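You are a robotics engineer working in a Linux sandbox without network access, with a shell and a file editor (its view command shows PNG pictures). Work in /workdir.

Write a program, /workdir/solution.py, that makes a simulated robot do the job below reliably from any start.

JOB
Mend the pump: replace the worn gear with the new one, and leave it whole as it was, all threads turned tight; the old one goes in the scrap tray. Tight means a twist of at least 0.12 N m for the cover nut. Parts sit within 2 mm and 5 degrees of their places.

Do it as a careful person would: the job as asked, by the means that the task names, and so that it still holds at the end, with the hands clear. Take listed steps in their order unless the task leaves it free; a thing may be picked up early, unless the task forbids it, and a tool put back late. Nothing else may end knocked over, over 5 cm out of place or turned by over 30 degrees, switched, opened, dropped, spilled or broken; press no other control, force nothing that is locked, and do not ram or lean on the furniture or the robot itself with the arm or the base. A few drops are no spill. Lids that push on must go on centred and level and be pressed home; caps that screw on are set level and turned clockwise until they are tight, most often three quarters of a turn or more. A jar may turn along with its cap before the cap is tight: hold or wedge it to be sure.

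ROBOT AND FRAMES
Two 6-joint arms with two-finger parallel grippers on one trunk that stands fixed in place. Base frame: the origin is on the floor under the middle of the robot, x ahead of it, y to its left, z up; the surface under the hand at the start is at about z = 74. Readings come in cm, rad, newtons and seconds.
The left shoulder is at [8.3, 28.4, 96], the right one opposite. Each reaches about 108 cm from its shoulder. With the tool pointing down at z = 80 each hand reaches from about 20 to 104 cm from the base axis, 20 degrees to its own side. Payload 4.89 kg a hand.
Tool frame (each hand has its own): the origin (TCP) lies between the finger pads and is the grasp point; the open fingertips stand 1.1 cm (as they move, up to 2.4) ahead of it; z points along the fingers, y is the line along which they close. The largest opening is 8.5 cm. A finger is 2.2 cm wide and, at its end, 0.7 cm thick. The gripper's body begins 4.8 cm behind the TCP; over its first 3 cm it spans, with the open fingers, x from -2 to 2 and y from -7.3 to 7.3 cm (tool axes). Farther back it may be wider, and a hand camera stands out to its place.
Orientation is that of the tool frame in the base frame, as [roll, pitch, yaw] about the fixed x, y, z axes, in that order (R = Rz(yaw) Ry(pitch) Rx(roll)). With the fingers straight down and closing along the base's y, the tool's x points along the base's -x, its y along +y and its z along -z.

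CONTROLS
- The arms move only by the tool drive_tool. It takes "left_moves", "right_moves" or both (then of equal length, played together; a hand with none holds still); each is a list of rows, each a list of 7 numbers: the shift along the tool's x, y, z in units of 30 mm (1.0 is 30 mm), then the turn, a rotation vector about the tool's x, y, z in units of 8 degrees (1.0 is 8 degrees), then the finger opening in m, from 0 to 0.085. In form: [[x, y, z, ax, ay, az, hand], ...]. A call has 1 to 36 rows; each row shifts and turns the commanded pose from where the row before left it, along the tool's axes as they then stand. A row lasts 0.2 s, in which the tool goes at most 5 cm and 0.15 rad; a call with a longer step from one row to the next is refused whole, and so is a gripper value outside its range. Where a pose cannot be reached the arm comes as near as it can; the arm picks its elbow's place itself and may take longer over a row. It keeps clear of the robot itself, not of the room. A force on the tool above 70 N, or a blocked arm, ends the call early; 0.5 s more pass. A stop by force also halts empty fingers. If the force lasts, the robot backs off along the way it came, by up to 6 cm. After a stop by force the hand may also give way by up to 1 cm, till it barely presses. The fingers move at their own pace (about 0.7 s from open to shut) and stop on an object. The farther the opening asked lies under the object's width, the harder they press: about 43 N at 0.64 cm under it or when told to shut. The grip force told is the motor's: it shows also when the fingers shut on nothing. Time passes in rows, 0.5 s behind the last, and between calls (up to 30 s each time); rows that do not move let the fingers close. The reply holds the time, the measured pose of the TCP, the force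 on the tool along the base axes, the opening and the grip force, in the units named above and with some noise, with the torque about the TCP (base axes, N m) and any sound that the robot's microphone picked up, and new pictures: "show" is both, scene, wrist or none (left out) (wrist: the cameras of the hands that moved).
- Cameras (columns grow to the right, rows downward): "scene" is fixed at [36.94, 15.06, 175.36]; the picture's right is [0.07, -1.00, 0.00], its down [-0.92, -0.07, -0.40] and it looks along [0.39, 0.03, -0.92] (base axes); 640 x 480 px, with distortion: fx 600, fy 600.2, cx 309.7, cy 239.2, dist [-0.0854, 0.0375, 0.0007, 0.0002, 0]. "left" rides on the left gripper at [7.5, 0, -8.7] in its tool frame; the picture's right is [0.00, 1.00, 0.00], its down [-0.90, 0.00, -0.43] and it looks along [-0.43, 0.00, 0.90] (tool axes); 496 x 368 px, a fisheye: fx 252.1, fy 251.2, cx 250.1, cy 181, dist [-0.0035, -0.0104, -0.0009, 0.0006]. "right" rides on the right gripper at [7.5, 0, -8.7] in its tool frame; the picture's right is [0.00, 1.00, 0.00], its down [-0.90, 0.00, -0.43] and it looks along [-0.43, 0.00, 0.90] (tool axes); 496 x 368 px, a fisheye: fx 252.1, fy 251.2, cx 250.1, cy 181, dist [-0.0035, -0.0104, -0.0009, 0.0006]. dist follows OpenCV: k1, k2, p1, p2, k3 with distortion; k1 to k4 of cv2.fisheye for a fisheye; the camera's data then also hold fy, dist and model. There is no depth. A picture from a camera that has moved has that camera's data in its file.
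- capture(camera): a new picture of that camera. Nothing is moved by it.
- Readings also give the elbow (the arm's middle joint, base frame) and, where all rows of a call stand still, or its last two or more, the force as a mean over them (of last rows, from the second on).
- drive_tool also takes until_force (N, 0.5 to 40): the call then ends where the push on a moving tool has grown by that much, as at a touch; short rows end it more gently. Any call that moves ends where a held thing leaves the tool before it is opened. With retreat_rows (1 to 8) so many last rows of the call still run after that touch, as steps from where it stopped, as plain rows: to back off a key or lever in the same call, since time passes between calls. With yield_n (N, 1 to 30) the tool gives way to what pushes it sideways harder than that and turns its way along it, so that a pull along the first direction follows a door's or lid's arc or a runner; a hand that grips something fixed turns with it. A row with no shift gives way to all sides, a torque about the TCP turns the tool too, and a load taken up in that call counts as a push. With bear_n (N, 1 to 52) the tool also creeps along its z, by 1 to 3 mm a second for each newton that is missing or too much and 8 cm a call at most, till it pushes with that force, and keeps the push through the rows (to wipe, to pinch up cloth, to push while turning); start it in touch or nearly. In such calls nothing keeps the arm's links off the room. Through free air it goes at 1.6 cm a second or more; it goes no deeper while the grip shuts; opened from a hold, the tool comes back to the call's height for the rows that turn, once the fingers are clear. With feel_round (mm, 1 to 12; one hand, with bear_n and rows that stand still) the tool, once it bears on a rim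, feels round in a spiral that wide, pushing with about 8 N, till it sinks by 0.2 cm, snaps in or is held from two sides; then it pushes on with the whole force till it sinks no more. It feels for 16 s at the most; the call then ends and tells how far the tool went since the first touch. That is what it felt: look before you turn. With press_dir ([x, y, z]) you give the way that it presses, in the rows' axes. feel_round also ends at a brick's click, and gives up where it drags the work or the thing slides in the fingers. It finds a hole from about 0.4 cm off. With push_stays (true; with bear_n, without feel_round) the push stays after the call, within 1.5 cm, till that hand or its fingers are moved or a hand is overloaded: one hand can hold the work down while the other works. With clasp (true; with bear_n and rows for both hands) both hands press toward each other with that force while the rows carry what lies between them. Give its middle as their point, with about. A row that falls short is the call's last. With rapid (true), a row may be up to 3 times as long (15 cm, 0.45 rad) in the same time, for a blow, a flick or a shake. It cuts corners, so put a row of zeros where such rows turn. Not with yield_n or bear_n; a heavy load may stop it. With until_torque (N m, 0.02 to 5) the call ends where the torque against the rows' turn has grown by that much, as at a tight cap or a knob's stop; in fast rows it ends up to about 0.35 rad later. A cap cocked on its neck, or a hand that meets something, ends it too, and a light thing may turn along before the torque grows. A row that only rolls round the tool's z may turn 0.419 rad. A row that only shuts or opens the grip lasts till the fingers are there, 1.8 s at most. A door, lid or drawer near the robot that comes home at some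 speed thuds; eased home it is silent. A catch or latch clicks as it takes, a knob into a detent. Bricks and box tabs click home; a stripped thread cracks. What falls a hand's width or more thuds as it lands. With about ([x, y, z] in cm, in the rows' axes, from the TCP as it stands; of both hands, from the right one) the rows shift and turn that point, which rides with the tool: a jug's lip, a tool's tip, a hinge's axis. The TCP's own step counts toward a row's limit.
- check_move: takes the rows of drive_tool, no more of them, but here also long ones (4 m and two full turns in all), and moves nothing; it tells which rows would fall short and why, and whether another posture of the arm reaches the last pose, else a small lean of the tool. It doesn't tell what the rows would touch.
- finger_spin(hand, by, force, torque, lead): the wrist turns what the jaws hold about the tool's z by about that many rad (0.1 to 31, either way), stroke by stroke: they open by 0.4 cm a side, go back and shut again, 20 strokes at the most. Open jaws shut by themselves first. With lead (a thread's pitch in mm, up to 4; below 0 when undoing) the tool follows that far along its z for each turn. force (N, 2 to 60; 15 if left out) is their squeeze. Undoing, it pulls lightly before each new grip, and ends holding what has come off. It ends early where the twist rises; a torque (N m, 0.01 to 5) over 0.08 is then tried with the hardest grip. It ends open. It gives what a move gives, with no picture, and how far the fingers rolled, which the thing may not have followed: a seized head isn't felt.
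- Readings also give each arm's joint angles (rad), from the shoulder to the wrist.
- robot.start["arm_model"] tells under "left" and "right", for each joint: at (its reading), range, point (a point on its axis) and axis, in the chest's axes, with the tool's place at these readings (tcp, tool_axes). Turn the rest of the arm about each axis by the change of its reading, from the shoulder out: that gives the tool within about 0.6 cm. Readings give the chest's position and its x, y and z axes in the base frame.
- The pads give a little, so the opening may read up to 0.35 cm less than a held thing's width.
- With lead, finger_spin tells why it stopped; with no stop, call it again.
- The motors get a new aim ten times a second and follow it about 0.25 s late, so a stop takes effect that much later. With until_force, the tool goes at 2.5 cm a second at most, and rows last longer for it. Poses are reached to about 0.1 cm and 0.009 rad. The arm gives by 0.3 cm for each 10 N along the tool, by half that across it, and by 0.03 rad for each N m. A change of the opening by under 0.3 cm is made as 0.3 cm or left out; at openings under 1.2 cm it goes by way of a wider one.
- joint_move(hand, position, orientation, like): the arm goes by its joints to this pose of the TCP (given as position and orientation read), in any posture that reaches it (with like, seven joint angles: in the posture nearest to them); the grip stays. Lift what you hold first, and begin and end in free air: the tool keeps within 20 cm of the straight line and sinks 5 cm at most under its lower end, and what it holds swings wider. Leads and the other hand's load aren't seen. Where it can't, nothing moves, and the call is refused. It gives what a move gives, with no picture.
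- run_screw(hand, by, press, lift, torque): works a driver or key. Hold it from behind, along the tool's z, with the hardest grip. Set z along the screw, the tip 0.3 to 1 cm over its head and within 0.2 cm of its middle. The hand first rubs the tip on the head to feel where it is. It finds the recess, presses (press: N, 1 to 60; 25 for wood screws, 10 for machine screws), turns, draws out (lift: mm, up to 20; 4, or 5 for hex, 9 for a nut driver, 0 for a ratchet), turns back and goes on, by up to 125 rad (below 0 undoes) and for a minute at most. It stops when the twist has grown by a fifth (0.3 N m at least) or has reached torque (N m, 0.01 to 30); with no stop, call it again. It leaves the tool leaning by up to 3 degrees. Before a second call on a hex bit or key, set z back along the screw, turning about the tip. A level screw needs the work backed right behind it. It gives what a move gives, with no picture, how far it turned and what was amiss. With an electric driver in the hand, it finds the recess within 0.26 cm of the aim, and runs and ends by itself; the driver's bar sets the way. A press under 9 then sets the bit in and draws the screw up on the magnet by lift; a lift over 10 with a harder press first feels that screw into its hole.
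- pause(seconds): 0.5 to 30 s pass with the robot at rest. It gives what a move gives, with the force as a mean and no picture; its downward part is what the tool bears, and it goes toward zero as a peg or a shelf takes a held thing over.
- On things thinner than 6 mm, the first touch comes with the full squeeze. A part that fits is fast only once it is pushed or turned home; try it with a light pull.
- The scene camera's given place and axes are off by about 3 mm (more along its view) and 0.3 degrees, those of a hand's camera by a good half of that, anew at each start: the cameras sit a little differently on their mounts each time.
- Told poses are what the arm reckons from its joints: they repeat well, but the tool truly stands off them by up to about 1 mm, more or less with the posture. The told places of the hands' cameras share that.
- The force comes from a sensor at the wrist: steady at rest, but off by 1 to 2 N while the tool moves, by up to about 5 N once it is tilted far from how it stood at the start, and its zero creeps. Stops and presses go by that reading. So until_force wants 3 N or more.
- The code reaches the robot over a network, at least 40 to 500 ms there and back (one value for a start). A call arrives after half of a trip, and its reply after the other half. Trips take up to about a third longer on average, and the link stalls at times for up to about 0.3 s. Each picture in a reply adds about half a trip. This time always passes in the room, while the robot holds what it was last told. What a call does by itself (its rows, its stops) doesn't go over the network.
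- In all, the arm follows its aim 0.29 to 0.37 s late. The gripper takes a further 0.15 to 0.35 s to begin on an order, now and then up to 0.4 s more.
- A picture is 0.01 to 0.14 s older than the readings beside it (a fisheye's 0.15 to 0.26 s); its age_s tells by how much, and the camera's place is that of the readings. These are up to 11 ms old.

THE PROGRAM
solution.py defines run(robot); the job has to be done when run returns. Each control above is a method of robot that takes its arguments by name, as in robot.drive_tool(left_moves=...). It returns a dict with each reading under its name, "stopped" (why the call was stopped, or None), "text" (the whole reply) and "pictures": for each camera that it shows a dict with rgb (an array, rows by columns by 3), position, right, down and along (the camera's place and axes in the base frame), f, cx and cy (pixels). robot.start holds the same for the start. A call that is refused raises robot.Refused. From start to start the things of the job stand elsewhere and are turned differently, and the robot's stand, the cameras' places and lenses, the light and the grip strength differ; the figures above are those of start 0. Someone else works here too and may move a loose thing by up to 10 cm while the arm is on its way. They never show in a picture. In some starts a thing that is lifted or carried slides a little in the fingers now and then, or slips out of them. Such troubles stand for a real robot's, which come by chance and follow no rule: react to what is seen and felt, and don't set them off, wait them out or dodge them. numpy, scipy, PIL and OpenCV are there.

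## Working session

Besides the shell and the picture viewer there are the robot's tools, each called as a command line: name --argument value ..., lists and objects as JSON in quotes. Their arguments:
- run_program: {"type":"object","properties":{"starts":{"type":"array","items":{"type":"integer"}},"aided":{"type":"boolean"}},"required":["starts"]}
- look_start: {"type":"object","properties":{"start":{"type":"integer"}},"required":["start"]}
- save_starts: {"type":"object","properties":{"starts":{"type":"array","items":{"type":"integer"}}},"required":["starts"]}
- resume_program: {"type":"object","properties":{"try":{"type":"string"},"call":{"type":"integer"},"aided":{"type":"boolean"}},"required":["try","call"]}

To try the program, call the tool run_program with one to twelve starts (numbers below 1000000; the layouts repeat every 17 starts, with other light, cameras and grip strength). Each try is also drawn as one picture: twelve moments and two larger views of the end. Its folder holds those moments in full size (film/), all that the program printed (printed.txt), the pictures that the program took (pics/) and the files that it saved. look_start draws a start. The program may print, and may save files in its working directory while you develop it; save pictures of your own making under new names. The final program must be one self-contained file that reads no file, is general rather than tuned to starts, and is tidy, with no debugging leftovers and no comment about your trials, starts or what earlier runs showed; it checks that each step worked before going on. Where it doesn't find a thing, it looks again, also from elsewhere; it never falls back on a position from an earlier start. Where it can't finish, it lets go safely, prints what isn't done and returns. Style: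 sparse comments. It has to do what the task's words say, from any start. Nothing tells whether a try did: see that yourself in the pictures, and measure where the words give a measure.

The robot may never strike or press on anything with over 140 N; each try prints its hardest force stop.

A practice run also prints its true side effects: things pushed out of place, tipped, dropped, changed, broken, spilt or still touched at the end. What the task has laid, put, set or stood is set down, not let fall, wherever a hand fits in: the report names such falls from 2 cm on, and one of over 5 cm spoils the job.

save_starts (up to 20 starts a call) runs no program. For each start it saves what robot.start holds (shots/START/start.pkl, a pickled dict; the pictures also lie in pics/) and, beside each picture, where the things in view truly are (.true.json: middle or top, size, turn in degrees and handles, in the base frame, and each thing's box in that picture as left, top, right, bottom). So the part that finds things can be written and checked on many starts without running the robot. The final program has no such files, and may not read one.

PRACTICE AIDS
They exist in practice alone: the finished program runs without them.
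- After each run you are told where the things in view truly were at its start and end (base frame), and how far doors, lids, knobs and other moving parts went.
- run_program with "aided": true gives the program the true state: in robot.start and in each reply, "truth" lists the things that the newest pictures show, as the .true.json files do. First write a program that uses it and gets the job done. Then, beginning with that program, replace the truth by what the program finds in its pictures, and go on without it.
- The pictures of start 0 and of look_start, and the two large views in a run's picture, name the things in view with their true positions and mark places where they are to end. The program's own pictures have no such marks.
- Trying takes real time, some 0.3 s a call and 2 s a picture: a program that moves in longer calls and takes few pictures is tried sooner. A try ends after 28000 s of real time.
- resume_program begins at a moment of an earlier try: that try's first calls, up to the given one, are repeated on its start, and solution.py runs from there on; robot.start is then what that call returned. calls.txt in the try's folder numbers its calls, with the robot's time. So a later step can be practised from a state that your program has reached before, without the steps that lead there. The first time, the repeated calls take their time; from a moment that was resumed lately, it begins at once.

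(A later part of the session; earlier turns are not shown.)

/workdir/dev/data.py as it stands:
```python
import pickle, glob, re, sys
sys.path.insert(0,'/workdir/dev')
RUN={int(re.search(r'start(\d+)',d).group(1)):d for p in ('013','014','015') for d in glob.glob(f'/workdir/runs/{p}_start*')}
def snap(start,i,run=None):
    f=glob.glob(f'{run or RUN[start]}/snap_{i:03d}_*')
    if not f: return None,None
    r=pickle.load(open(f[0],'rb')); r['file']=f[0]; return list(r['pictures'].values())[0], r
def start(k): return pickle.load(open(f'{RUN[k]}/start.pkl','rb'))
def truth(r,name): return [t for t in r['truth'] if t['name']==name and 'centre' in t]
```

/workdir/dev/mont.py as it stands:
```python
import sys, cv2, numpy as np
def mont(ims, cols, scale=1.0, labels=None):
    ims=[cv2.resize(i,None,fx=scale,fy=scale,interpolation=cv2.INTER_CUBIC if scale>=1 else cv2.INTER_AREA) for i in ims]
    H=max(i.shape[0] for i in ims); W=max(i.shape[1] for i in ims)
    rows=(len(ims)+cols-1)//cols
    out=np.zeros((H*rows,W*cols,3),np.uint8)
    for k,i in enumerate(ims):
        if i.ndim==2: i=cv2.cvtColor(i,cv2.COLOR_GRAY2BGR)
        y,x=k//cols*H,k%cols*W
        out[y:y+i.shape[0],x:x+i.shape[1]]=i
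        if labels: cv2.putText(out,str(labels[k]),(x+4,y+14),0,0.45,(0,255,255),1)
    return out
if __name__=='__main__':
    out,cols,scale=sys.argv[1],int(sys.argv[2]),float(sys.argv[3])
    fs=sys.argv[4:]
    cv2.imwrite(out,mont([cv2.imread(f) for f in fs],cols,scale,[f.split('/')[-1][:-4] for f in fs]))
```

```bash
cd /workdir; cat src/12_shapes.py src/20_arm.py
```

```text
# The pump's frame: origin in the middle of the housing's top, x toward the drive gear.
STUD, SHAFT, HOUSING, DRIVE_TOP = 6.4, 1.8, 6.2, 4.0
PITCH, THREAD, TIGHT = 0.15, 0.9, 0.12
THREAD_ANGLE = TURN * THREAD / PITCH
COVER_OUTLINE = hull(circle(2.85, SHAFT), circle(2.85, -SHAFT), circle(1.3, STUD), circle(1.3, -STUD))
BOSS_OUTLINE = hull(circle(1.33, SHAFT), circle(1.33, -SHAFT))
NUT_OUTLINE = circle(0.99, corners=6)[:, ::-1]
TOOTH = [(1.32, -14), (1.6, -11.2), (1.85, -7.6), (2.15, -2.5), (2.15, 2.5), (1.85, 7.6), (1.6, 11.2), (1.32, 14)]
GEAR_OUTLINE = np.array([r * heading((36 * k + angle) * DEG)[:2] for k in range(10) for r, angle in TOOTH])
SHAFT_PRISMS = [(circle(0.7, SHAFT), -5, 3.9, ""), (circle(0.6, SHAFT), -5, DRIVE_TOP, "top"), (circle(0.73, -SHAFT), -5, 2, "top")]
BASE_PRISMS = [(rectangle(10.5, 6.2), -HOUSING, -5.2, "top"), (rectangle(1.4, 5.4), -HOUSING, -1, "")]

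SHAFTS = Shape(SHAFT_PRISMS, 0.15)
CLOSED_PUMP = Shape(BASE_PRISMS + [(COVER_OUTLINE, -5, 1, "top"), (BOSS_OUTLINE, -5, 1.95, "top")] + SHAFT_PRISMS
                    + [(circle(0.51, x), -5, 2, "top") for x in (-STUD, STUD)], 0.3)
OPEN_PUMP = Shape(BASE_PRISMS + [(COVER_OUTLINE, -5, 0, "top")] + SHAFT_PRISMS[:2]
                  + [(circle(0.42, x), -5, 2, "top") for x in (-STUD, STUD)], 0.3)
GEAR_FACE = Shape([(GEAR_OUTLINE, -1.5, 1.48, "top"), (circle(0.7), -1.5, 5.5, "")])
GEAR = Shape([(GEAR_OUTLINE, -1.48, 1.48, "top bottom sides"), (circle(0.68), -2.6, 3.5, "sides"),
              (circle(0.61), -2.7, 3.58, "top bottom")])
NUT = Shape([(NUT_OUTLINE, -0.5, 0.5, "top bottom sides"), (circle(0.51), -0.5, 0.5, "top bottom hole")], 0.1)
COVER = Shape([(COVER_OUTLINE, 0, 1, "top"), (BOSS_OUTLINE, 0, 1.95, "top")]
              + [(circle(0.75, x), 0, 1.95, "top hole") for x in (-SHAFT, SHAFT)]
              + [(circle(0.57, x), 0, 1, "top hole") for x in (-STUD, STUD)], 0.25)


def attitudes(yaws, tilts=(0,), spins=(0,)):
    return [turn(UP * yaw * DEG) @ turn([0, tilt * DEG, 0]) @ turn(UP * spin * DEG)
            for tilt in tilts for yaw in yaws for spin in spins]


def hand_points(opening):
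    """Points on the outside of the gripper, in the tool frame."""
    fingers = [(x * (1.1 if back < 3.8 else 1.9), y * min(opening / 2 + 0.8 + 0.45 * back, 7.3), fingertip(opening) - back)
               for back in np.arange(0, 12, 0.75) for x in (-1, 0, 1) for y in (-1, 1)]
    return np.array(fingers + [(x, y, z) for x in (9.7, 6.7, -5.6) for y in (-2, 0, 2) for z in (-8.6, -12.3)])


# A grip: the height on the part's axis that comes between the pads, how far the fingertips go
# past it, the part's width there, the opening before it, and the closing directions in degrees.
Grip = namedtuple("Grip", "height beyond width opening closings")
# A sort of part: its whole shape and what shows of it in its seat, the ways it rests on a level
# and askew, its size in a picture, the least score that counts as seeing it, and the bare table
# that it is given when laid down.
Sort = namedtuple("Sort", "shape face attitudes askew radius sure room upright_grip lying_grip")
REST_TILTS = (0, 43, 90, 123)
NUTS = Sort(NUT, None, attitudes(range(0, 60, 6)) + attitudes(range(0, 180, 15), [90]),
            attitudes(range(0, 360, 30), [25, 50, 70], [0, 30]), 1.0, 0.33, 4.5,
            Grip(0, 0.32, 1.7, 2.8, range(0, 360, 60)), Grip(0, 0.5, 1.85, 3.0, range(0, 360, 30)))
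GEARS = Sort(GEAR, GEAR_FACE, attitudes(range(0, 36, 6), [0, 180]) + attitudes(range(0, 360, 10), REST_TILTS[1:], [18]),
             attitudes(range(0, 360, 20), [15, 30, 58, 74, 106, 140, 160], [0, 18]), 2.1, 0.26, 6.0,
             Grip(2.55, 0.7, 1.4, 3.0, range(0, 360, 18)), Grip(0, 1.3, 4.2, 5.6, range(0, 360, 18)))
COVERS = Sort(COVER, COVER, attitudes(range(0, 180, 3)),
              [tilted @ spun for spun in attitudes(range(0, 180, 8)) for angle in (15, 32) for way in range(0, 360, 45)
               for tilted in [turn(heading(way * DEG) * angle * DEG)]], 7.7, 0.4, 9.5,
              Grip(1.5, 0.35, 2.68, 4.2, (90, 270)), Grip(0.5, 0.3, 5.7, 7.0, (90, 270)))


def rusty(tint):
    return tint[0] - tint[2] > 0.18


def brassy(tint):
    return tint[0] - tint[2] > 0.2 or tint[0] > 0.7


class Part:
    def __init__(self, name, sort, home, fitted=True, coloured=lambda tint: True):
        self.name, self.sort, self.home, self.fitted, self.coloured = name, sort, Pose(home), fitted, coloured
        self.seat, self.undone = self.home, 0.0
        self.pose, self.failed_grips = None, []

    @property
    def upright(self):
        return self.pose.tilt < 33 * DEG

    @property
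    def grip(self):
        return self.sort.upright_grip if self.upright else self.sort.lying_grip

    def guesses(self, views, place, level, cell, askew=False, reach=2.5):
        shape, place = self.sort.shape, np.append(place[:2], level)
        return scan(views, shape, [shape.resting(place, axes) for axes in (self.sort.askew if askew else self.sort.attitudes)], reach, cell)

    def shows_colour(self, views, pose):
        ring = pose.place + np.c_[circle(0.68), np.full(48, 0.5)]
        return any(self.coloured(view.tint(ring)) for view in views)

    def recognise(self, views, place, levels, possible):
        """This part's pose within a few cm of place, on one of the levels (height, askew), or None."""
        shape, cell, found = self.sort.shape, 0.08 if self.sort.radius < 3 else 0.12, []
        for level, askew in levels:
            guesses = list(filter(possible, self.guesses(views, place, level, cell * (1.5 if askew else 1), askew)))
            for guess in guesses[:3]:
                resting = guess if askew else fit(views, shape, guess, [1, 1, 0.15, 0, 0, 0.2], reaches=(3, 2, 2))[0]
                free = fit(views, shape, resting, [1, 1, 0.5, 0.15, 0.15, 0.2], reaches=(6, 4, 4, 3, 3, 2, 2)[0 if askew else 3:])[0]
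                pose = free if askew or free.score > resting.score + 0.06 else resting
                if possible(pose) and self.shows_colour(views, pose):
                    found.append(pose)
            found.sort(key=best_first)
            if found and found[0].score > 1.5 * self.sort.sure:
                break
        DEBUG('recognise', self.name, [(round(pose.score, 2), pose.place.round(2), round(pose.tilt / DEG), round(pose.yaw / DEG, 1)) for pose in found[:1]])
        return found[0] if found and found[0].score > self.sort.sure else None


class Arm:
    ROLL_LIMIT = 166 * DEG

    def __init__(self, robot, name):
        self.robot, self.name = robot, name
        self.mount, self.pump = np.zeros(6), None
        self.idle_force, self.idle_twist = np.zeros(3), 0.0
        self.read(robot.start)
        self.aim, self.aim_axes = self.place.copy(), self.axes.copy()
        self.opening = min(self.width, 8.5)
        model = robot.start["arm_model"][name]
        point = np.array(model["point"]) + robot.start["chest position"]
        side, last = np.array(model["axis"][1]), np.array(model["axis"][6])
        wrist = point[6] + last * ((point[5] - point[6]) @ last)
        links = np.diff([point[1], point[3], point[4], wrist], axis=0)
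        upper, fore, self.wrist_length = np.linalg.norm(np.cross(links, side), axis=1)
        self.base, self.span = point[0], upper + fore
        self.offset = (wrist - self.base) @ side
        self.hand_length = np.linalg.norm(wrist - model["tcp"] - robot.start["chest position"])

    def read(self, reply):
        get = lambda key: reply[f"{self.name}_{key}"]
        self.place = np.array(get("position"), float)
        self.axes = Rotation.from_euler("xyz", get("orientation")).as_matrix()
        self.force = np.array(get("contact_force")) - self.idle_force
        self.twist = get("wrist_torque")[2] - self.idle_twist
        self.width = get("width")

    def zero(self):
        """Count force and twist from their present readings."""
        self.idle_force, self.idle_twist = self.idle_force + self.force, self.idle_twist + self.twist
        self.force, self.twist = np.zeros(3), 0.0

    @property
    def tool(self):
        return Pose(self.place, self.axes)

    def look(self):
        picture = self.robot.capture(camera=self.name)["pictures"][self.name]
        return View(picture, self.mount, self.tool, self.width)

    def look_down(self, place, yaw, height):
        """A picture with the open hand over place, or as near to that as it reaches."""
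        place, axes = np.append(place[:2], height), pointing_down(yaw)
        inward = np.append((self.base - place)[:2], 0)
        inward /= np.linalg.norm(inward)
        while self.slack(place, axes) < 0.6:
            place = place + 0.5 * inward
        while self.posture(place, axes)[0] < 24:
            place = place - 0.5 * inward
        self.travel(place, axes, height, 8.5)
        return self.look()

    def posture(self, place, axes):
        """First wrist joint (outward from the shoulder, above it), and the last joint's roll."""
        wrist = place - self.hand_length * axes[:, 2] - self.base
        far = max(math.hypot(wrist[0], wrist[1]), abs(self.offset))
        bearing = math.atan2(wrist[1], wrist[0]) - math.asin(self.offset / far)
        link = np.cross(axes[:, 2], heading(bearing + math.pi / 2))
        link /= np.linalg.norm(link)
        joint = wrist - self.wrist_length * link
        roll = math.atan2(link @ axes[:, 1], -link @ axes[:, 0])
        return joint @ heading(bearing), joint[2], roll

    def slack(self, place, axes=None):
        """How much of the arm's reach is left over at this pose."""
        out, up, _ = self.posture(place, pointing_down(0) if axes is None else axes)
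        return self.span - math.hypot(out, up)

    def roll(self, place, axes):
        return self.posture(place, axes)[2]

    def reaches(self, place, axes, spare=0.4):
        out, up, roll = self.posture(place, axes)
        return out > 18 and math.hypot(out, up) < self.span - spare and abs(roll) < self.ROLL_LIMIT

    def ceiling(self, place, axes):
        out, up, _ = self.posture(place, axes)
        return place[2] - up + math.sqrt(max((self.span - 0.3) ** 2 - out ** 2, 0))

    def ahead(self, place):
        """The yaw at which the last joint is in the middle of its range."""
        return self.roll(place, pointing_down(0))

    def follow(self, poses, free=True, **options):
        """Drive through (place, axes, opening), one row each. Returns why it stopped, or None."""
        for first in range(0, len(poses), 36):
            batch = poses[first:first + 36]
            track = [(self.aim, self.aim_axes)] + [pose[:2] for pose in batch]
            rows = [[*(a.T @ (q - p) / 3), *(turn_between(a, b) / (8 * DEG)), opening / 100]
                    for (p, a), (q, b, opening) in zip(track, batch)]
            reply = self.robot.drive_tool(**{f"{self.name}_moves": np.round(rows, 7).tolist()}, **options)
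            self.read(reply)
            self.opening = batch[-1][2]
            self.aim, self.aim_axes = track[-1]
            miss, skew = self.place - self.aim, turn_between(self.aim_axes, self.axes)
            if reply["stopped"] or (free and (np.linalg.norm(miss) > 0.3 or np.linalg.norm(skew) > 0.03)):
                self.aim, self.aim_axes = self.place.copy(), self.axes.copy()
            elif free:
                self.aim, self.aim_axes = self.aim + miss / 2, self.aim_axes @ turn(skew / 2)
            if reply["stopped"]:
                return reply["stopped"]
        return None

    def line(self, place, axes=None, opening=None, step=4.0, start=None):
        p, a = (self.aim, self.aim_axes) if start is None else start[:2]
        spin = np.zeros(3) if axes is None else turn_between(a, axes)
        count = max(1, math.ceil(np.linalg.norm(place - p) / step), math.ceil(np.linalg.norm(spin) / 0.14))
        opening = self.opening if opening is None else opening
        return [(p + (place - p) * k / count, a @ turn(spin * k / count), opening) for k in range(1, count + 1)]

    def rolling(self, angle, opening=None, step=0.41, start=None):
        """Poses that turn the tool about its own axis; from above, positive is clockwise."""
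        p, a = (self.aim, self.aim_axes) if start is None else start[:2]
        count = math.ceil(abs(angle) / step)
        opening = self.opening if opening is None else opening
        return [(p, a @ turn(UP * angle * k / count), opening) for k in range(1, count + 1)]

    def move(self, place, axes=None, opening=None, step=4.0, **options):
        return self.follow(self.line(place, axes, opening, step), **options)

    def grip(self, opening):
        self.follow(self.line(self.aim, opening=opening), free=opening > self.opening)

    def settle(self, place, axes):
        """Come down on a pose in short steps, each of which trims the aim."""
        for above in (0.35, 0.0):
            self.move(place + UP * above, axes)

    def touch(self, depth, force=4.0, step=0.12):
        """Go straight down until something is met. True if it was."""
        place, axes = self.aim, self.aim_axes
        stopped = self.move(place - UP * depth, step=step, free=False, until_force=force)
        if stopped and "measured" not in stopped:
            self.aim, self.aim_axes = np.append(place[:2], self.place[2]), axes
        return bool(stopped)

    def travel(self, place, axes, height, opening=None):
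        """Rise to the height as far as the reach allows, cross over, and come down."""
        opening = self.opening if opening is None else opening
        (lean0, yaw0), (lean1, yaw1) = lean_and_yaw(self.aim_axes), lean_and_yaw(axes)
        start = self.aim
        rough = self.roll(start, self.aim_axes) - self.roll(place, axes) + self.ahead(place) - self.ahead(start)
        swing = rough + wrap(yaw1 - yaw0 - rough)
        count = max(1, math.ceil(np.linalg.norm((place - start)[:2]) / 3.5), math.ceil(np.linalg.norm(lean1 - lean0) / 0.09))
        gradual = np.clip(swing, -0.09 * count, 0.09 * count)
        # The rest of the swing is made at the end that is nearer to the robot.
        near = min(start, place, key=lambda p: p[0])
        early = swing - gradual if near is start else 0.0
        height, level = max(height, place[2]), max(height, start[2])
        poses = [(start, self.aim_axes, self.opening)]

        def go(share, yaw, z, opening):
            a = turn(lean0 + (lean1 - lean0) * share) @ pointing_down(yaw)
            p = start + (place - start) * share
            p[2] = max(min(z, self.ceiling(p, a)), min(start[2], place[2]))
            poses.extend(self.line(p, a, opening, start=poses[-1]))

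        if level > start[2] + 0.1:
            go(0, yaw0, level, self.opening)
            poses.append(poses[-1])
        poses.extend(self.rolling(-early, poses[-1][2], start=poses[-1]))
        for k in range(1, count + 1):
            go(k / count, yaw0 + early + gradual * k / count, level + (height - level) * k / count, opening)
        poses.extend(self.rolling(early + gradual - swing, opening, start=poses[-1]))
        if poses[-1][0][2] > place[2] + 0.1:
            poses.append(poses[-1])
            poses.extend(self.line(place, axes, opening, start=poses[-1]))
        stopped = self.follow(poses[1:])
        if stopped or np.linalg.norm(self.place - place) > 1.5:
            raise Trouble(f"the {self.name} hand did not get to its place ({stopped or 'out of reach'})")
```

```bash
cd /workdir; cat src/30_job.py
```

```text
SEARCH = [np.zeros(3)] + [0.11 * heading(angle * DEG) for angle in (0, 180, 60, 240, 120, 300)]


class Job:
    def __init__(self, robot):
        self.robot = robot
        self.arms = [Arm(robot, "left"), Arm(robot, "right")]
        self.parked, self.arm, self.pump, self.tray = [], None, None, None
        self.held, self.survey, self.done = None, [], []
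        self.table, self.patient = 74.0, False
        self.nuts = [Part("cover nut", NUTS, [x, 0, 1.5], coloured=brassy) for x in (STUD, -STUD)]
        self.cover = Part("cover", COVERS, [0, 0, 0])
        self.worn = Part("worn gear", GEARS, [-SHAFT, 0, -1.5], coloured=rusty)
        self.new = Part("new gear", GEARS, [-SHAFT, 0, -1.5], False, lambda tint: not rusty(tint))
        self.parts = self.nuts + [self.cover, self.worn, self.new]
        self.steps = [("find the pump", self.find_pump), ("find the new gear", self.locate, self.new),
                      ("take off the first nut", self.take_off, self.nuts[0]),
                      ("take off the second nut", self.take_off, self.nuts[1]),
                      ("take off the cover", self.take_off, self.cover),
                      ("put the worn gear in the scrap tray", self.scrap),
                      ("fit the new gear", self.fit_gear), ("fit the cover", self.fit_cover),
                      ("tighten the first nut", self.tighten, self.nuts[0]),
                      ("tighten the second nut", self.tighten, self.nuts[1]),
                      ("see the worn gear stay in the scrap tray", self.scrap)]

    def mend(self):
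        for name, step, *parts in self.steps:
            for _ in range(12):
                try:
                    DEBUG('STEP', name)
                    step(*parts)
                    break
                except (Trouble, self.robot.Refused) as trouble:
                    print(f"Could not {name} yet: {trouble}.")
                    self.let_go()
            else:
                return
            self.done.append(name)

    # Hands

    @property
    def clear(self):
        """The level above everything that stands around the pump."""
        loose = [part for part in self.parts if part.pose and not part.fitted and not (self.held and part is self.held[0])]
        return self.table + HOUSING + DRIVE_TOP + 0.8 + 2.5 * any(self.near_pump(part.pose.place, 3) for part in loose)

    def park(self, arm):
        if arm not in self.parked:
            arm.travel(np.array([42, math.copysign(38, arm.base[1]), self.table + 34]), pointing_down(0), self.table + 26)
            self.parked.append(arm)

    def use(self, arm):
        for other in self.arms:
            if other is not arm:
                self.park(other)
        self.arm, self.parked = arm, [other for other in self.arms if other is not arm]
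        return arm

    def hand_for(self, place, spare=1.0):
        """The hand at work if it reaches place with ease, else the one that reaches it best."""
        place = np.append(place[:2], self.table + 10)
        if self.arm and self.arm.slack(place) > spare:
            return self.arm
        return max(self.arms, key=lambda arm: arm.slack(place))

    def hand_at_pump(self, part):
        """Takes a hand into use for the part's seat, with the pump measured by its own camera."""
        arm = self.use(self.hand_for((self.pump @ part.seat).place))
        if not arm.pump:
            self.measure_pump(arm, self.pump)
        return arm

    def let_go(self):
        """After a mishap: set down what is held, open the hand and raise it."""
        arm = self.arm
        try:
            if self.held:
                self.check_hold()
                self.rise()
                self.lay_aside(self.bare_table())
        except (Trouble, self.robot.Refused):
            pass
        try:
            if self.held:
                arm.touch(arm.place[2] - self.table, step=0.3)
                self.release()
            if arm:
                arm.grip(max(arm.opening, min(arm.width + 1.2, 8.5)))
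                arm.move(np.append(arm.aim[:2], max(arm.aim[2], min(self.clear + 2.5, arm.ceiling(arm.aim, arm.aim_axes)))))
        except (Trouble, self.robot.Refused) as trouble:
            print(f"The {arm.name} hand is not clear: {trouble}.")

    # Looking

    def scene(self):
        return View(self.robot.capture(camera="scene")["pictures"]["scene"])

    def overview(self, place):
        arm = self.use(self.hand_for(place, -8))
        return [arm.look_down(place, yaw, self.table + 29) for yaw in self.nearest_first((-90, 0, 90))]

    def close_up(self, place):
        arm = self.use(self.hand_for(place))
        return [arm.look_down(place + 2.5 * heading(yaw), yaw, self.clear + 2) for yaw in self.nearest_first((-35, 35))]

    def nearest_first(self, degrees):
        return np.radians(degrees[::-1] if lean_and_yaw(self.arm.axes)[1] > 0 else degrees)

    def find_pump(self):
        stations = [np.array([x, y, self.table + HOUSING]) for x, y in ((60, 0), (60, 35), (60, -35))]
        views = [View(picture) for picture in self.robot.start["pictures"].values()]
        for station in [None] + stations:
            views = views if station is None else self.overview(station) + [self.scene()]
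            for guess in sweep(views, CLOSED_PUMP, attitudes(range(0, 180, 4)), stations[0] + [15, 0, 0], 50, 0.3)[:2]:
                DEBUG('pump guess', guess.place, guess.score)
                if guess.score < 0.15 or max(arm.slack(guess.place) for arm in self.arms) < 0:
                    continue
                ends = guess.at([[-STUD, 0, 4], [STUD, 0, 4]])
                arm = self.use(max(self.arms, key=lambda arm: min(arm.slack(end) for end in ends)))
                view = arm.look_down(guess.place, -90 * DEG, self.table + 30)
                turned = [Pose(guess.place, axes) for axes in attitudes(range(0, 180, 2))]
                pose = scan([view], CLOSED_PUMP, turned, 8, 0.2)[0]
                DEBUG('pump close', pose.place, pose.score)
                if pose.score > 0.35:
                    return self.measure_pump(arm, pose)
        raise Trouble("no pump in sight")

    def measure_pump(self, arm, rough):
        """Fit the pump's pose and the error of this hand's camera to views from several sides."""
        shape = CLOSED_PUMP if self.cover.fitted else OPEN_PUMP
        views = [arm.look_down(rough.place, yaw * DEG, self.table + height)
                 for yaw, height in ((-90, 28), (-90, 14), (0, 14), (90, 14), (90, 28))]
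        mount_doubt = [0.25, 0.25, 0.3, 0.005, 0.005, 0.005]
        pose, _ = fit(views, shape, rough, [1, 1, 0.5, 0, 0, 0.1], mount_doubt, (8, 6, 4, 3, 2))
        if not self.pump:
            pose = scan(views, SHAFTS, [pose, pose @ Pose([0, 0, 0], turn(UP * math.pi))], 0, 0.08)[0]
        DEBUG('seen pump', pose.place, pose.score)
        pose.place[2] = self.feel_housing(arm, pose)
        pose, mount = fit(views, shape, pose, [1, 1, 0, 0, 0, 0.1], mount_doubt, (6, 4, 3, 2, 2, 2))
        DEBUG('pump', arm.name, pose.place.round(2), round(pose.yaw / DEG, 2), pose.score, mount.round(3))
        if pose.score < 0.35:
            raise Trouble("the pump could not be measured")
        arm.pump, arm.mount = pose, mount
        if not self.pump:
            self.pump, self.table, self.survey = pose, pose.place[2] - HOUSING, [views[0], views[-1], self.scene()]
            for nut in self.nuts:
                seats = [pose @ Pose(nut.seat.place, axes) for axes in attitudes(range(-30, 30, 6))]
                seen, _ = fit(views[1:4], NUT, scan(views[1:4], NUT, seats, 0.2, 0.08)[0], [0.1, 0.1, 0.1, 0, 0, 0.1], reaches=(2, 2))
                nut.seat = Pose(nut.home.place, pose.axes.T @ seen.axes)
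                DEBUG('nut seat', pose.within(seen.place).round(2), round(nut.seat.yaw / DEG, 1), seen.score)

    def feel_housing(self, arm, pump):
        """The level of the housing's top, felt with a fingertip beside the nearer stud."""
        stud = max(pump.at([[-STUD, 0, 0], [STUD, 0, 0]]), key=arm.slack)
        top = 1.0 if self.cover.fitted else 0.0
        ahead = arm.ahead(stud)
        axes = pointing_down(ahead + wrap(pump.yaw + math.pi / 2 - ahead, math.pi))
        arm.travel(stud + UP * (top + fingertip(3) + 1.0), axes, self.clear + 2.5, 3.0)
        if not arm.touch(2.0, step=0.1):
            raise Trouble("the pump is not where it was seen")
        level = arm.place[2] - fingertip(3) - top
        arm.move(arm.aim + UP)
        return level

    def near_pump(self, place, margin=0.0):
        x, y, _ = np.abs(self.pump.within(place))
        return x < 8 + margin and y < 4 + margin

    def taken(self, place, part):
        """Whether something else that is known stands at this place."""
        x, y, z = self.pump.within(place)
        if z < 0 and min(math.hypot(x - SHAFT, y), math.hypot(abs(x) - 9, abs(y) - 4.7) + 1) < 1.5:
            return True
        for other in self.parts:
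            pose = self.pump @ other.seat if other.fitted else other.pose
            if other is not part and pose and not (other.fitted and (other is self.cover or place[2] > pose.place[2] + 1)):
                near = np.abs(pose.within(place)[:2]) < (7, 3) if other is self.cover else np.linalg.norm((pose.place - place)[:2]) < 1.2
                if near.all() and not (other is self.cover and abs(place[2] - pose.place[2]) > 3.5):
                    return True
        return False

    def table_leads(self, part, views, station):
        centre = np.append(station[:2], self.table + part.sort.shape.resting(UP * 0, np.eye(3)).place[2])
        if part is self.cover:
            found = sweep(views, COVER, COVERS.attitudes[::2], centre, 30, 0.2)
        else:
            found = clumps(views, centre, 34, part.sort.radius)
        found = [pose for pose in found if not self.near_pump(pose.place, 1.5) and not self.taken(pose.place, part)
                 and max(arm.slack(pose.place) for arm in self.arms) > -10][:8]
        for pose in found:
            pose.score += part.guesses(views, pose.place, self.table, 0.14)[0].score
        DEBUG('leads', [(pose.place[:2].round(1), float(round(pose.score, 2))) for pose in sorted(found, key=best_first)[:4]])
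        return [pose.place for pose in sorted(found, key=best_first)]

    def pump_leads(self, part):
        found = []
        for end in (-5, 5):
            views = self.close_up(self.pump.at([end, 0, 0]))
            for side, level in ((-4, 1), (4, 1), (0, HOUSING + self.cover.fitted)):
                guesses = part.guesses(views, self.pump.at([end, side, 0]), self.table + level, part.sort.radius ** 0.5 / 10, reach=5.5)
                found += [pose for pose in guesses if not self.taken(pose.place, part) and part.shows_colour(views, pose)][:1]
        DEBUG('pump leads', [(pose.place.round(1), round(pose.score, 2)) for pose in sorted(found, key=best_first)[:4]])
        return [pose.place for pose in sorted(found, key=best_first)]

    def leads(self, part):
        """Lists of places where a part may be: where it last was, then what further pictures suggest."""
        last = [part.pose.place] if part.pose else []
        yield last
        if self.survey:
            views, self.survey = self.survey, []
            yield self.table_leads(part, views, self.pump.place)
        by_pump = last and self.near_pump(last[0], 4)
        if by_pump:
            yield self.pump_leads(part)
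        for count, station in enumerate(last + [self.pump.place + [x, y, 0] for x, y in ((0, 0), (-18, 0), (-8, -30), (-8, 30))]):
            station = np.array([min(station[0], self.pump.place[0]), station[1], 0])
            yield self.table_leads(part, self.overview(station), station)
            if count == 0 and not by_pump:
                yield self.pump_leads(part)

    def on_seat(self, part, views):
        """Whether the pictures show the part in its seat or standing proud of it; notes how it sits."""
        face, home = part.sort.face, (self.arm.pump or self.pump) @ part.home
        spins = attitudes(range(0, 36, 4) if part.sort is GEARS else [0])
        guess = scan(views, face, [home @ Pose(UP * z, axes) for z in np.arange(0, 4, 0.3) for axes in spins], 0.25, 0.08)[0]
        pose, _ = fit(views, face, guess, [0.1, 0.1, 0.2, 0, 0, 0.1], reaches=(3, 2, 2))
        DEBUG('on seat', part.name, round(pose.score, 2), home.within(pose.place).round(2), round((home.inverse() @ pose).yaw / DEG, 1))
        part.fitted = pose.score > 0.45 and part.shows_colour(views, pose @ Pose(UP * 2))
        if part.fitted:
            part.seat = part.home @ Pose(UP * max(pose.place[2] - home.place[2], 0), home.axes.T @ pose.axes)
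        return part.fitted

    def locate(self, part):
        tried = []
        for places in self.leads(part):
            for place in [place for place in places if all(np.linalg.norm((place - old)[:2]) > 1.5 for old in tried)][:2]:
                tried.append(place)
                views = self.close_up(place)
                if part.sort.face and np.linalg.norm(self.pump.within(place)[:2] - part.home.place[:2]) < 4 and self.on_seat(part, views):
                    return
                heights = [0, 1.1, 2.1]
                if self.near_pump(place, 1):
                    heights += [HOUSING, HOUSING + 1, HOUSING + 2, HOUSING - 1.5]
                levels = [(self.table + z, askew) for askew in (False, True)[:1 + (self.near_pump(place, 7) or self.patient)] for z in heights]
                pose = part.recognise(views, place, levels, lambda pose: not self.taken(pose.place, part))
                if pose:
                    if part is self.cover and pose.axes[:, 0] @ part.pose.axes[:, 0] < 0:
                        pose.axes = pose.axes @ turn(UP * math.pi)
                    part.pose, self.patient = pose, False
                    return
        self.patient = True
        raise Trouble(f"the {part.name} is not in sight")

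    def bare_table(self):
        """A fresh map of the table in front of the pump: grid points and the room at each."""
        arm, place = self.arm, self.pump.place - [16, 0, 0]
        if self.held:
            arm.travel(np.append(place[:2], self.table + 26), pointing_down(0), self.table + 26)
        view = arm.look() if self.held else arm.look_down(place, 0, self.table + 30)
        grid = level_grid(np.append(place[:2], self.table), 280, 0.25)
        return grid, bare_table(view, grid)

    # Picking up and setting down

    def grips(self, part, arm, most_lean):
        """Tool poses that grip the part where it lies, clear of the pump and the table. Best first."""
        grip, pose, options = part.grip, part.pose, []
        solid = CLOSED_PUMP if self.cover.fitted else OPEN_PUMP
        snug, ample = hand_points(grip.opening + 0.3), hand_points(grip.opening + 2.5)
        for closing in grip.closings:
            across = pose.axes @ heading(closing * DEG)
            for pitch in range(-180, 180, 5):
                along = turn(across * pitch * DEG) @ -pose.axes[:, 2]
< truncated lines 277-375 >
...in REST_TILTS:
            axes = turn(hinge * (tilt * DEG - pose.tilt)) @ pose.axes
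            if (axes @ held.axes.T)[2, 2] > -math.cos(56 * DEG):
                continue
            for spot in spots:
                for yaw in yaws:
                    rest = part.sort.shape.resting(spot, turn(UP * yaw * DEG) @ axes)
                    tool = rest @ held.inverse()
                    points = tool.at(hand)
                    wrist = tool.place - arm.hand_length * tool.axes[:, 2]
                    if (min(34, spot[0] - 5) < wrist[0] < spot[0] + 5 and points[:, 2].min() > self.table - 0.1
                            and arm.reaches(tool.place, tool.axes, 1.0) and arm.reaches(tool.place + UP * 8, tool.axes)
                            and least_room(points[points[:, 2] < self.table + 12]) > 0
                            and least_room(rest.at(part.sort.shape.corners)) > 1.5):
                        DEBUG('lay', part.name, tilt, spot, yaw, round(math.degrees(math.acos(-tool.axes[2, 2]))), round(points[:, 2].min() - self.table, 1))
                        return tool
        return None

    def tip_up(self, table, origin):
        """Turn the held part toward upright, low over the table where it lay. False if there is no room."""
        arm, (part, held, _), (grid, room) = self.arm, self.held, table
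        spot = np.append(origin.place[:2], self.table)
        if part.upright or origin.place[2] > self.table + 3 or self.near_pump(spot, 8):
            return False
        tool = self.placing((grid, np.where(np.linalg.norm(grid - spot, axis=-1) < 6, 6, room)), [spot], [0])
        if not tool or (tool @ held).tilt > origin.tilt - 20 * DEG or abs(arm.roll(tool.place, tool.axes) - arm.roll(arm.place, arm.axes)) > 2:
            return False
        arm.move(tool.place + UP * 1.2, tool.axes)
        self.check_hold()
        self.set_down(tool)
        return True

    def lay_aside(self, table, taker=None):
        """Set the held part on bare table in front of the pump, within the taker's reach."""
        arm, part, (grid, room) = self.arm, self.held[0], table
        wanted = part.sort.room + 4 * (not part.upright)
        spots, rooms = grid[::6, ::6].reshape(-1, 3), room[::6, ::6].ravel()
        cost = np.linalg.norm(spots - arm.place, axis=1) - 2 * np.minimum(rooms, wanted + 2) - 5 * np.minimum(rooms, wanted)
        spots = [spots[k] for k in np.argsort(cost) if rooms[k] > 3.5 and spots[k, 0] < self.pump.place[0]
                 and all(a.slack(spots[k] + UP * 8) > 3 for a in (arm, taker or arm))]
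        tool = self.placing(table, spots[:120], sorted(range(-180, 180, 15), key=abs))
        if not tool:
            raise Trouble(f"there is no room for the {part.name}")
        self.carry(tool.place + UP * 2.0, tool.axes)
        self.set_down(tool)

    def fetch(self, part, arm, suits=lambda tool: True):
        """Get the part upright into this hand, standing it up or handing it over by the table if need be."""
        for _ in range(7):
            if not part.fitted:
                self.locate(part)
            if part.fitted:
                part.pose = (arm.pump or self.pump) @ part.seat
            tools = [tool for tool in self.grips(part, arm, 1 * DEG) if suits(tool)] if part.upright else []
            if tools:
                self.use(arm)
                return self.pick(part, tools[0])
            choices = [(tools[0], helper) for helper in self.arms for tools in [self.grips(part, helper, 40 * DEG)] if tools]
            if not choices:
                raise Trouble(f"no hand can get at the {part.name}")
            tool, helper = max(choices, key=lambda choice: choice[0].score + 0.2 * (choice[1] is self.arm))
            self.use(helper)
            table, origin = self.bare_table(), part.pose
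            self.pick(part, tool)
            if not self.tip_up(table, origin):
                self.lay_aside(table, arm)
        raise Trouble(f"the {part.name} does not stay upright")

    # Threads

    def nut_grip(self, nut, way):
        """The tool pose on the nut's flats with the longest stroke ahead; way is 1 to tighten, -1 to undo."""
        arm, grip = self.arm, NUTS.upright_grip
        seat = arm.pump @ nut.seat
        rise = np.clip(PITCH * (nut.undone / TURN - 0.4 * way), 0, THREAD - 0.1)
        place = seat.place + UP * (rise + fingertip(grip.width) - grip.beyond)
        tools = [Pose(place, pointing_down(seat.yaw + nut.undone + (90 + closing) * DEG)) for closing in grip.closings]
        return min((tool for tool in tools if abs(arm.roll(place, tool.axes)) < 163 * DEG), key=lambda tool: way * arm.roll(place, tool.axes))

    def grip_nut(self, nut, way):
        arm, tool = self.arm, self.nut_grip(nut, way)
        if np.linalg.norm(arm.place - tool.place) > 1.5:
            arm.travel(tool.place + UP * 2.2, tool.axes, self.clear + 2.5, 2.7)
            arm.settle(tool.place, tool.axes)
        else:
            poses = arm.line(arm.aim, opening=2.7) + arm.line(tool.place, opening=2.7)
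            arm.follow(poses + arm.rolling(arm.roll(arm.aim, tool.axes) - arm.roll(arm.aim, arm.aim_axes), 2.7, start=poses[-1]))
        arm.zero()
        arm.grip(0)
        if abs(arm.width - NUTS.upright_grip.width) > 0.35:
            raise Trouble("the fingers missed the nut")

    def turn_nut(self, nut, way, span=TURN, step=0.41, **options):
        """Turn the gripped nut by the span or as far as the wrist goes. Returns why it stopped, or None."""
        arm = self.arm
        before = arm.roll(arm.place, arm.axes)
        stopped = arm.follow(arm.rolling(way * min(span, 160 * DEG - way * before), step=step), free=False, **options)
        nut.undone -= arm.roll(arm.place, arm.axes) - before
        DEBUG('turn', round(nut.undone / DEG), arm.place.round(2), arm.force, round(arm.twist, 3), arm.width, 'STOP' * bool(stopped))
        return stopped

    def nut_holds(self):
        """A light pull tells whether the gripped nut is on its thread."""
        arm, place = self.arm, self.arm.aim
        arm.move(place + UP * 0.45, step=0.15, free=False)
        holds = arm.force[2] < -4
        DEBUG('pull', round(arm.place[2] - place[2], 2), arm.force)
        arm.move(place, step=0.3, free=False)
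        return holds

    def unscrew(self, nut):
        arm = self.arm
        while True:
            self.grip_nut(nut, -1)
            if self.turn_nut(nut, -1):
                raise Trouble("the nut does not turn")
            if nut.undone > THREAD_ANGLE + 0.3 * TURN and not self.nut_holds():
                break
            if nut.undone > 2 * THREAD_ANGLE:
                raise Trouble("the nut does not come off")
        loose = arm.pump @ nut.seat @ Pose(UP * THREAD, turn(UP * nut.undone))
        self.held, nut.fitted = (nut, arm.tool.inverse() @ loose, arm.width), False
        arm.move(arm.aim + UP, step=0.3, free=False, until_force=10)
        self.check_hold()

    def start_nut(self, nut):
        """Fetch a nut, set it on its stud and turn it until it has taken the thread."""
        arm = self.arm
        self.fetch(nut, arm)
        nut.undone = THREAD_ANGLE
        tool = self.nut_grip(nut, 1)
        place = tool.place - tool.axes @ (self.held[1].place * [1, 1, 0])
        self.carry(place + UP * 1.9, tool.axes)
        for shift in SEARCH:
            arm.settle(place + shift + UP * 1.1, tool.axes)
            arm.zero()
            met = arm.touch(1.4, step=0.1)
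            DEBUG('nut on stud', met, (arm.place - place).round(2))
            self.check_hold()
            if met:
                arm.move(arm.aim - UP * 0.15, free=False)
                self.turn_nut(nut, 1)
                self.check_hold()
                if self.nut_holds():
                    nut.fitted, self.held = True, None
                    return
            nut.undone = THREAD_ANGLE
            arm.move(place + UP * 1.9)
            arm.follow(arm.rolling(arm.roll(place, tool.axes) - arm.roll(place, arm.aim_axes)))
        raise Trouble("the nut does not take the thread")

    def tighten(self, nut):
        """Run the nut down until it drags, then creep on until the twist, read at rest, is well over tight."""
        arm = self.hand_at_pump(nut)
        if not nut.fitted:
            self.start_nut(nut)
        while nut.undone > -2 * TURN:
            self.grip_nut(nut, 1)
            if nut.undone > 200 * DEG and not self.turn_nut(nut, 1, nut.undone - 60 * DEG, until_torque=0.08):
                continue
            if not self.turn_nut(nut, 1, max(nut.undone - 40 * DEG, 1 * DEG), until_torque=0.08):
                self.turn_nut(nut, 1, step=0.06, until_torque=0.07)
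            while arm.twist < 1.8 * TIGHT and arm.roll(arm.place, arm.axes) < 158 * DEG:
                self.turn_nut(nut, 1, (1 if arm.twist > TIGHT else 3) * DEG)
            if arm.twist >= 1.8 * TIGHT:
                break
        twist = arm.twist
        arm.grip(2.7)
        arm.move(arm.aim + UP * 2.5)
        if twist < TIGHT or nut.undone > TURN:
            raise Trouble("the nut does not run down its thread")

    # The steps

    def take_off(self, part):
        if not part.fitted:
            self.locate(part)
            if not part.fitted and not self.near_pump(part.pose.place, part.sort.radius + 2):
                return
        arm = self.hand_at_pump(part)
        table = self.bare_table()
        if part.fitted and part.sort is NUTS:
            self.unscrew(part)
        else:
            self.fetch(part, arm)
        self.lay_aside(table)

    def find_tray(self):
        level = np.append(self.pump.place[:2], self.table + 3)
        stations = [self.pump.place + [-4, y, 0] for y in (-30, 30, 0)]
        if self.tray is None:
            views = [View(picture) for picture in self.robot.start["pictures"].values()]
            self.tray = next((tray for view in views for tray in [red_tray(view, level)] if tray is not None), None)
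        for station in ([] if self.tray is None else [self.tray.mean(0)]) + stations:
            view = self.use(self.hand_for(station, -12)).look_down(station, 0, self.table + 28)
            self.tray = red_tray(view, level)
            if self.tray is not None:
                DEBUG('tray', self.tray.mean(0))
                return
        raise Trouble("the scrap tray is not in sight")

    def depth_in_tray(self, place):
        return cv2.pointPolygonTest(self.tray, (float(place[0]), float(place[1])), True)

    def scrapped(self):
        """Whether the worn gear is seen in the scrap tray."""
        if not self.worn.fitted:
            self.locate(self.worn)
        self.find_tray()
        return not self.worn.fitted and self.depth_in_tray(self.worn.pose.place) > 1.5

    def scrap(self):
        worn = self.worn
        if self.scrapped():
            return
        middle = np.append(self.tray.mean(0), self.table + 0.4)
        spots = sorted((spot for spot in level_grid(middle, 13, 0.6).reshape(-1, 3) if self.depth_in_tray(spot) > 4.5),
                       key=lambda spot: np.linalg.norm(spot - middle))
        source = (self.pump @ worn.seat if worn.fitted else worn.pose).place
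        arms = sorted(self.arms, key=lambda arm: (arm.slack(source + UP * 4) < 1, not arm.pump))
        options = [(arm, spot) for arm in arms for spot in spots if arm.slack(spot + UP * 14) > 0.5]
        if not options:
            raise Trouble("the scrap tray is out of reach")
        arm, spot = options[0]
        self.fetch(worn, arm)
        tool = Pose(spot + UP * GEAR.resting(UP * 0, np.eye(3)).place[2] - pointing_down(0) @ self.held[1].place, pointing_down(0))
        self.carry(tool.place + UP * 4, tool.axes)
        red, shown = redness(arm.look(), level_grid(spot, 40, 0.25))
        DEBUG('red', red.sum() / max(shown.sum(), 1))
        if red.sum() < 0.45 * shown.sum():
            raise Trouble("the scrap tray has moved")
        self.set_down(tool)
        if not self.scrapped():
            raise Trouble("the worn gear is not in the scrap tray")

    def insert(self, part, seats, entry, tolerance, twist):
        """Fetch a part and lower it from the entry height into one of its like seats."""
        arm = self.arm

        def homes(held):
            tools = [seat @ held.inverse() for seat in seats]
            tools = [tool for tool in tools if arm.reaches(tool.place, tool.axes) and abs(tool.axes[:, 1] @ self.pump.axes[:, 0]) < 0.35]
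            return sorted(tools, key=lambda tool: abs(arm.roll(tool.place, tool.axes)))

        self.fetch(part, arm, lambda tool: homes(tool.inverse() @ part.pose))
        tool = homes(self.held[1])[0]
        self.carry(tool.place + UP * (entry + 0.7), tool.axes)
        for shift, twist in [(shift, 0) for shift in SEARCH] + [(shift, way * twist) for shift in SEARCH[:3] for way in (1, -1)]:
            arm.settle(tool.place + shift + UP * entry, turn(UP * twist * DEG) @ tool.axes)
            DEBUG('entry', (arm.place - tool.place).round(2), (turn_between(tool.axes, arm.axes) / DEG).round(2))
            met = arm.touch(entry + 0.6, force=5, step=0.15)
            DEBUG('insert', part.name, met, (arm.place - tool.place).round(2), arm.force)
            if 0.3 < arm.place[2] - tool.place[2] < tolerance:
                arm.touch(tolerance, force=12, step=0.1)
                DEBUG('pushed', (arm.place - tool.place).round(2), arm.force)
            self.check_hold()
            if arm.place[2] - tool.place[2] < tolerance:
                self.release()
                if not self.on_seat(part, self.close_up(part.pose.place)) or part.seat.place[2] - part.home.place[2] > 0.3:
                    raise Trouble(f"the {part.name} does not sit home")
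                return
        raise Trouble(f"the {part.name} does not go in")

    def fit_gear(self):
        arm = self.hand_at_pump(self.new)
        drive = arm.pump @ Pose([SHAFT, 0, -1.5])
        views = self.close_up(drive.place)
        guess = scan(views, GEAR_FACE, [drive @ Pose([0, 0, 0], axes) for axes in attitudes(range(0, 36, 3))], 0.1, 0.08)[0]
        drive, _ = fit(views, GEAR_FACE, guess, [0.05, 0.05, 0, 0, 0, 0.1], reaches=(2, 2))
        DEBUG('drive', round(wrap(drive.yaw - arm.pump.yaw, 36 * DEG) / DEG, 1), drive.score, arm.pump.within(drive.place))
        # A gap of the new gear has to meet a tooth of the drive gear.
        spin = 18 * DEG - (drive.yaw - arm.pump.yaw)
        seats = [arm.pump @ Pose(self.new.home.place, turn(UP * spin) @ axes) for axes in attitudes(range(0, 360, 36))]
        self.insert(self.new, seats, 4.2, 1.8, 6)

    def fit_cover(self):
        arm = self.hand_at_pump(self.cover)
        self.insert(self.cover, [arm.pump @ self.cover.home], 4.8, 1.0, 1.5)


def run(robot):
    job = Job(robot)
    job.mend()
    if job.arm:
        job.park(job.arm)
    missing = [step[0] for step in job.steps if step[0] not in job.done]
    print("Not done: " + "; ".join(missing) + "." if missing else "The pump is mended.")
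```

```bash
cd /workdir; cat dev/debug.py dev/stress.py dev/lib.py dev/log.sh; ls runs | tail -40
```

```text
import pickle as _pk, traceback as _tb
_S = {'t': 0, 'n': 0, 'f': None}
def DEBUG(*a):
    if _S['f'] is None: _S['f'] = open('debug.txt', 'w')
    print(f"{_S['t']:6.1f}", *a, file=_S['f'], flush=True)
_print = print
def print(*a, **k):
    _print(*a, **k)
    if not k: DEBUG('PRINT', *a)
_read = Arm.read
def _r(self, reply):
    _S['t'] = reply.get('time', 0); _read(self, reply)
    if reply.get('stopped') and 'force on the tool changed' not in reply['stopped']: DEBUG('STOP', reply['stopped'])
Arm.read = _r
_look = Arm.look
def _l(self):
    r = self.robot.capture(camera=self.name); r['tool'] = (self.place.copy(), self.axes.copy(), self.width); r['mount'] = self.mount
    _pk.dump(r, open(f"snap_{_S['n']:03d}_{self.name}_t{_S['t']:.0f}.pkl", 'wb')); _S['n'] += 1
    return View(r['pictures'][self.name], self.mount, self.tool, self.width)
Arm.look = _l
_run = run
def run(robot):
    np.set_printoptions(precision=2, suppress=True, linewidth=200)
    try: _run(robot)
    except Exception: DEBUG(_tb.format_exc()); raise


import random as _rd
_J = {'job': None, 'left': {}, 'rd': None}
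_init = Job.__init__
def _i(self, robot):
    _init(self, robot); _J['job'] = self; _J['rd'] = _rd.Random(SEED + int(np.asarray(robot.start['pictures']['scene']['rgb']).sum()) % 100000)
Job.__init__ = _i
_follow = Arm.follow
def _f(self, poses, free=True, **o):
    job, rd = _J['job'], _J['rd']
    if job and job.held and job.arm is self and 'until_force' not in o and len(poses) > 4 and free:
        part, held, width = job.held
        key = (part.name, len(job.done))
        near = [k for k, p in enumerate(poses) if job.near_pump(p[0], 2.5) or (part is job.worn and job.tray is not None and job.depth_in_tray(p[0]) > -3 and rd.random() < .15)]
        if near and _J['left'].setdefault(key, DROPS.get(part.name, 0)) > 0:
            _J['left'][key] -= 1
            track = [(self.aim,)] + list(poses)
            moving = [k for k in near if np.linalg.norm((track[k + 1][0] - track[k][0])[:2]) > 0.5] or near
            k = rd.choice(moving if rd.random() < .8 else near); share = rd.random()
            last = (track[k][0] + (poses[k][0] - track[k][0]) * share, poses[k][1], poses[k][2])
            _follow(self, poses[:k] + [last])
            if self.width > width - 0.5:
                self.grip(min(width + 2.5, 8.5)); self.move(self.aim + UP * 0.01); self.width = 0
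                tr = self.robot.capture(camera='scene').get('truth') or []
                tr += self.robot.capture(camera=self.name).get('truth') or []
                DEBUG('DROP', part.name, job.pump.within((self.tool @ held).place).round(1), '->', sorted({(tuple(job.pump.within(np.array(t['centre'])).round(1).tolist()), t.get('tilt')) for t in tr if part.name in t['name'] and 'centre' in t}, key=str))
            return 'dropped'
    return _follow(self, poses, free, **o)
Arm.follow = _f
import sys, glob
sys.path.insert(0,'/workdir/dev')
from data import *
from mont import mont
import time
exec(''.join(open(f).read() for f in sorted(glob.glob('/workdir/src/*.py'))))
np.set_printoptions(precision=2,suppress=True,linewidth=160)
def rgb(view): return np.clip(np.exp(view.image)-25,0,255).astype(np.uint8)[...,::-1].copy()
def show(img,gain=1): return np.clip((np.exp(img)-25)*gain,0,255).astype(np.uint8)[...,::-1].copy()
def overlay(view,shape,pose,scale=3,half=None):
    pts,_=shape.edges(pose.within(view.camera.place)); px=view.pixel(pose.at(pts))
    im=cv2.resize(rgb(view),None,fx=scale,fy=scale,interpolation=cv2.INTER_CUBIC)
    for p in (px+.5)*scale-.5: cv2.circle(im,(int(round(p[0])),int(round(p[1]))),1,(0,255,0),-1)
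    if half:
        c=((view.pixel(pose.place)+.5)*scale).astype(int); h=int(half*scale)
        im=cv2.getRectSubPix(im,(2*h,2*h),(float(c[0]),float(c[1])))
    return im
def V(k,i,m=np.zeros(6),run=None):
    p,r=snap(k,i,run); t=r.get('tool')
    return View(p,m,Pose(t[0],t[1]) if t else None,t[2] if t else None)
DEBUG=lambda *a: None
def S(run,i):
    r=pickle.load(open(glob.glob(f'/workdir/runs/{run}/snap_{i:03d}_*.pkl')[0],'rb'))
    p=list(r['pictures'].values())[0]; t=r.get('tool')
    v=View(p,r.get('mount',np.zeros(6)),Pose(t[0],t[1]) if t else None,t[2] if t else None); v.truth=r.get('truth'); return v
def crop(v,place,half=40,scale=4):
    c=v.pixel(np.array(place,float)); return cv2.resize(cv2.getRectSubPix(rgb(v),(2*half,2*half),(float(c[0]),float(c[1]))),None,fx=scale,fy=scale,interpolation=cv2.INTER_CUBIC)
def grid(ims,cols,path):
    h=max(i.shape[0] for i in ims); w=max(i.shape[1] for i in ims); rows=(len(ims)+cols-1)//cols
    out=np.zeros((rows*h,cols*w,3),np.uint8)
    for k,i in enumerate(ims): out[k//cols*h:k//cols*h+i.shape[0],k%cols*w:k%cols*w+i.shape[1]]=i
    cv2.imwrite(path,out)
import json
def SC(run,n):
    f=sorted(glob.glob(f'/workdir/runs/{run}/pics/*_scene.png'))[n]
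    j=json.load(open(f[:-3]+'json')) if glob.glob(f[:-3]+'json') else json.load(open(f'/workdir/runs/{run}/pics/000_scene.json'))
    j['rgb']=cv2.imread(f)[...,::-1]; return View(j)
#!/bin/sh
# log.sh run [from [to]]
grep -v " turn \| pull \| entry \|before grip\|nut seat\|pump guess\|pump close\|seen pump\| STOP " runs/$1/debug.txt | sed 's/array//g; s/np.float64//g; s/  */ /g; s/PRINT Could not [^:]*:/!!/; s/recognise/rec/' | awk -v a=${2:-0} -v b=${3:-1e9} '$1>=a && $1<=b' | cut -c1-150
004_start0
005_start0
006_start0
007_start0
008_start0
009_start0
010_start0
011_start0
012_start0
013_start1
013_start4
014_start0
014_start10
014_start11
014_start12
014_start13
014_start2
014_start3
014_start5
014_start6
014_start7
014_start8
014_start9
015_start14
015_start15
015_start16
016_start0
016_start3
017_start4
017_start5
018_start1
018_start11
018_start15
018_start16
018_start2
018_start6
018_start7
018_start9
019_start13
019_start8
```

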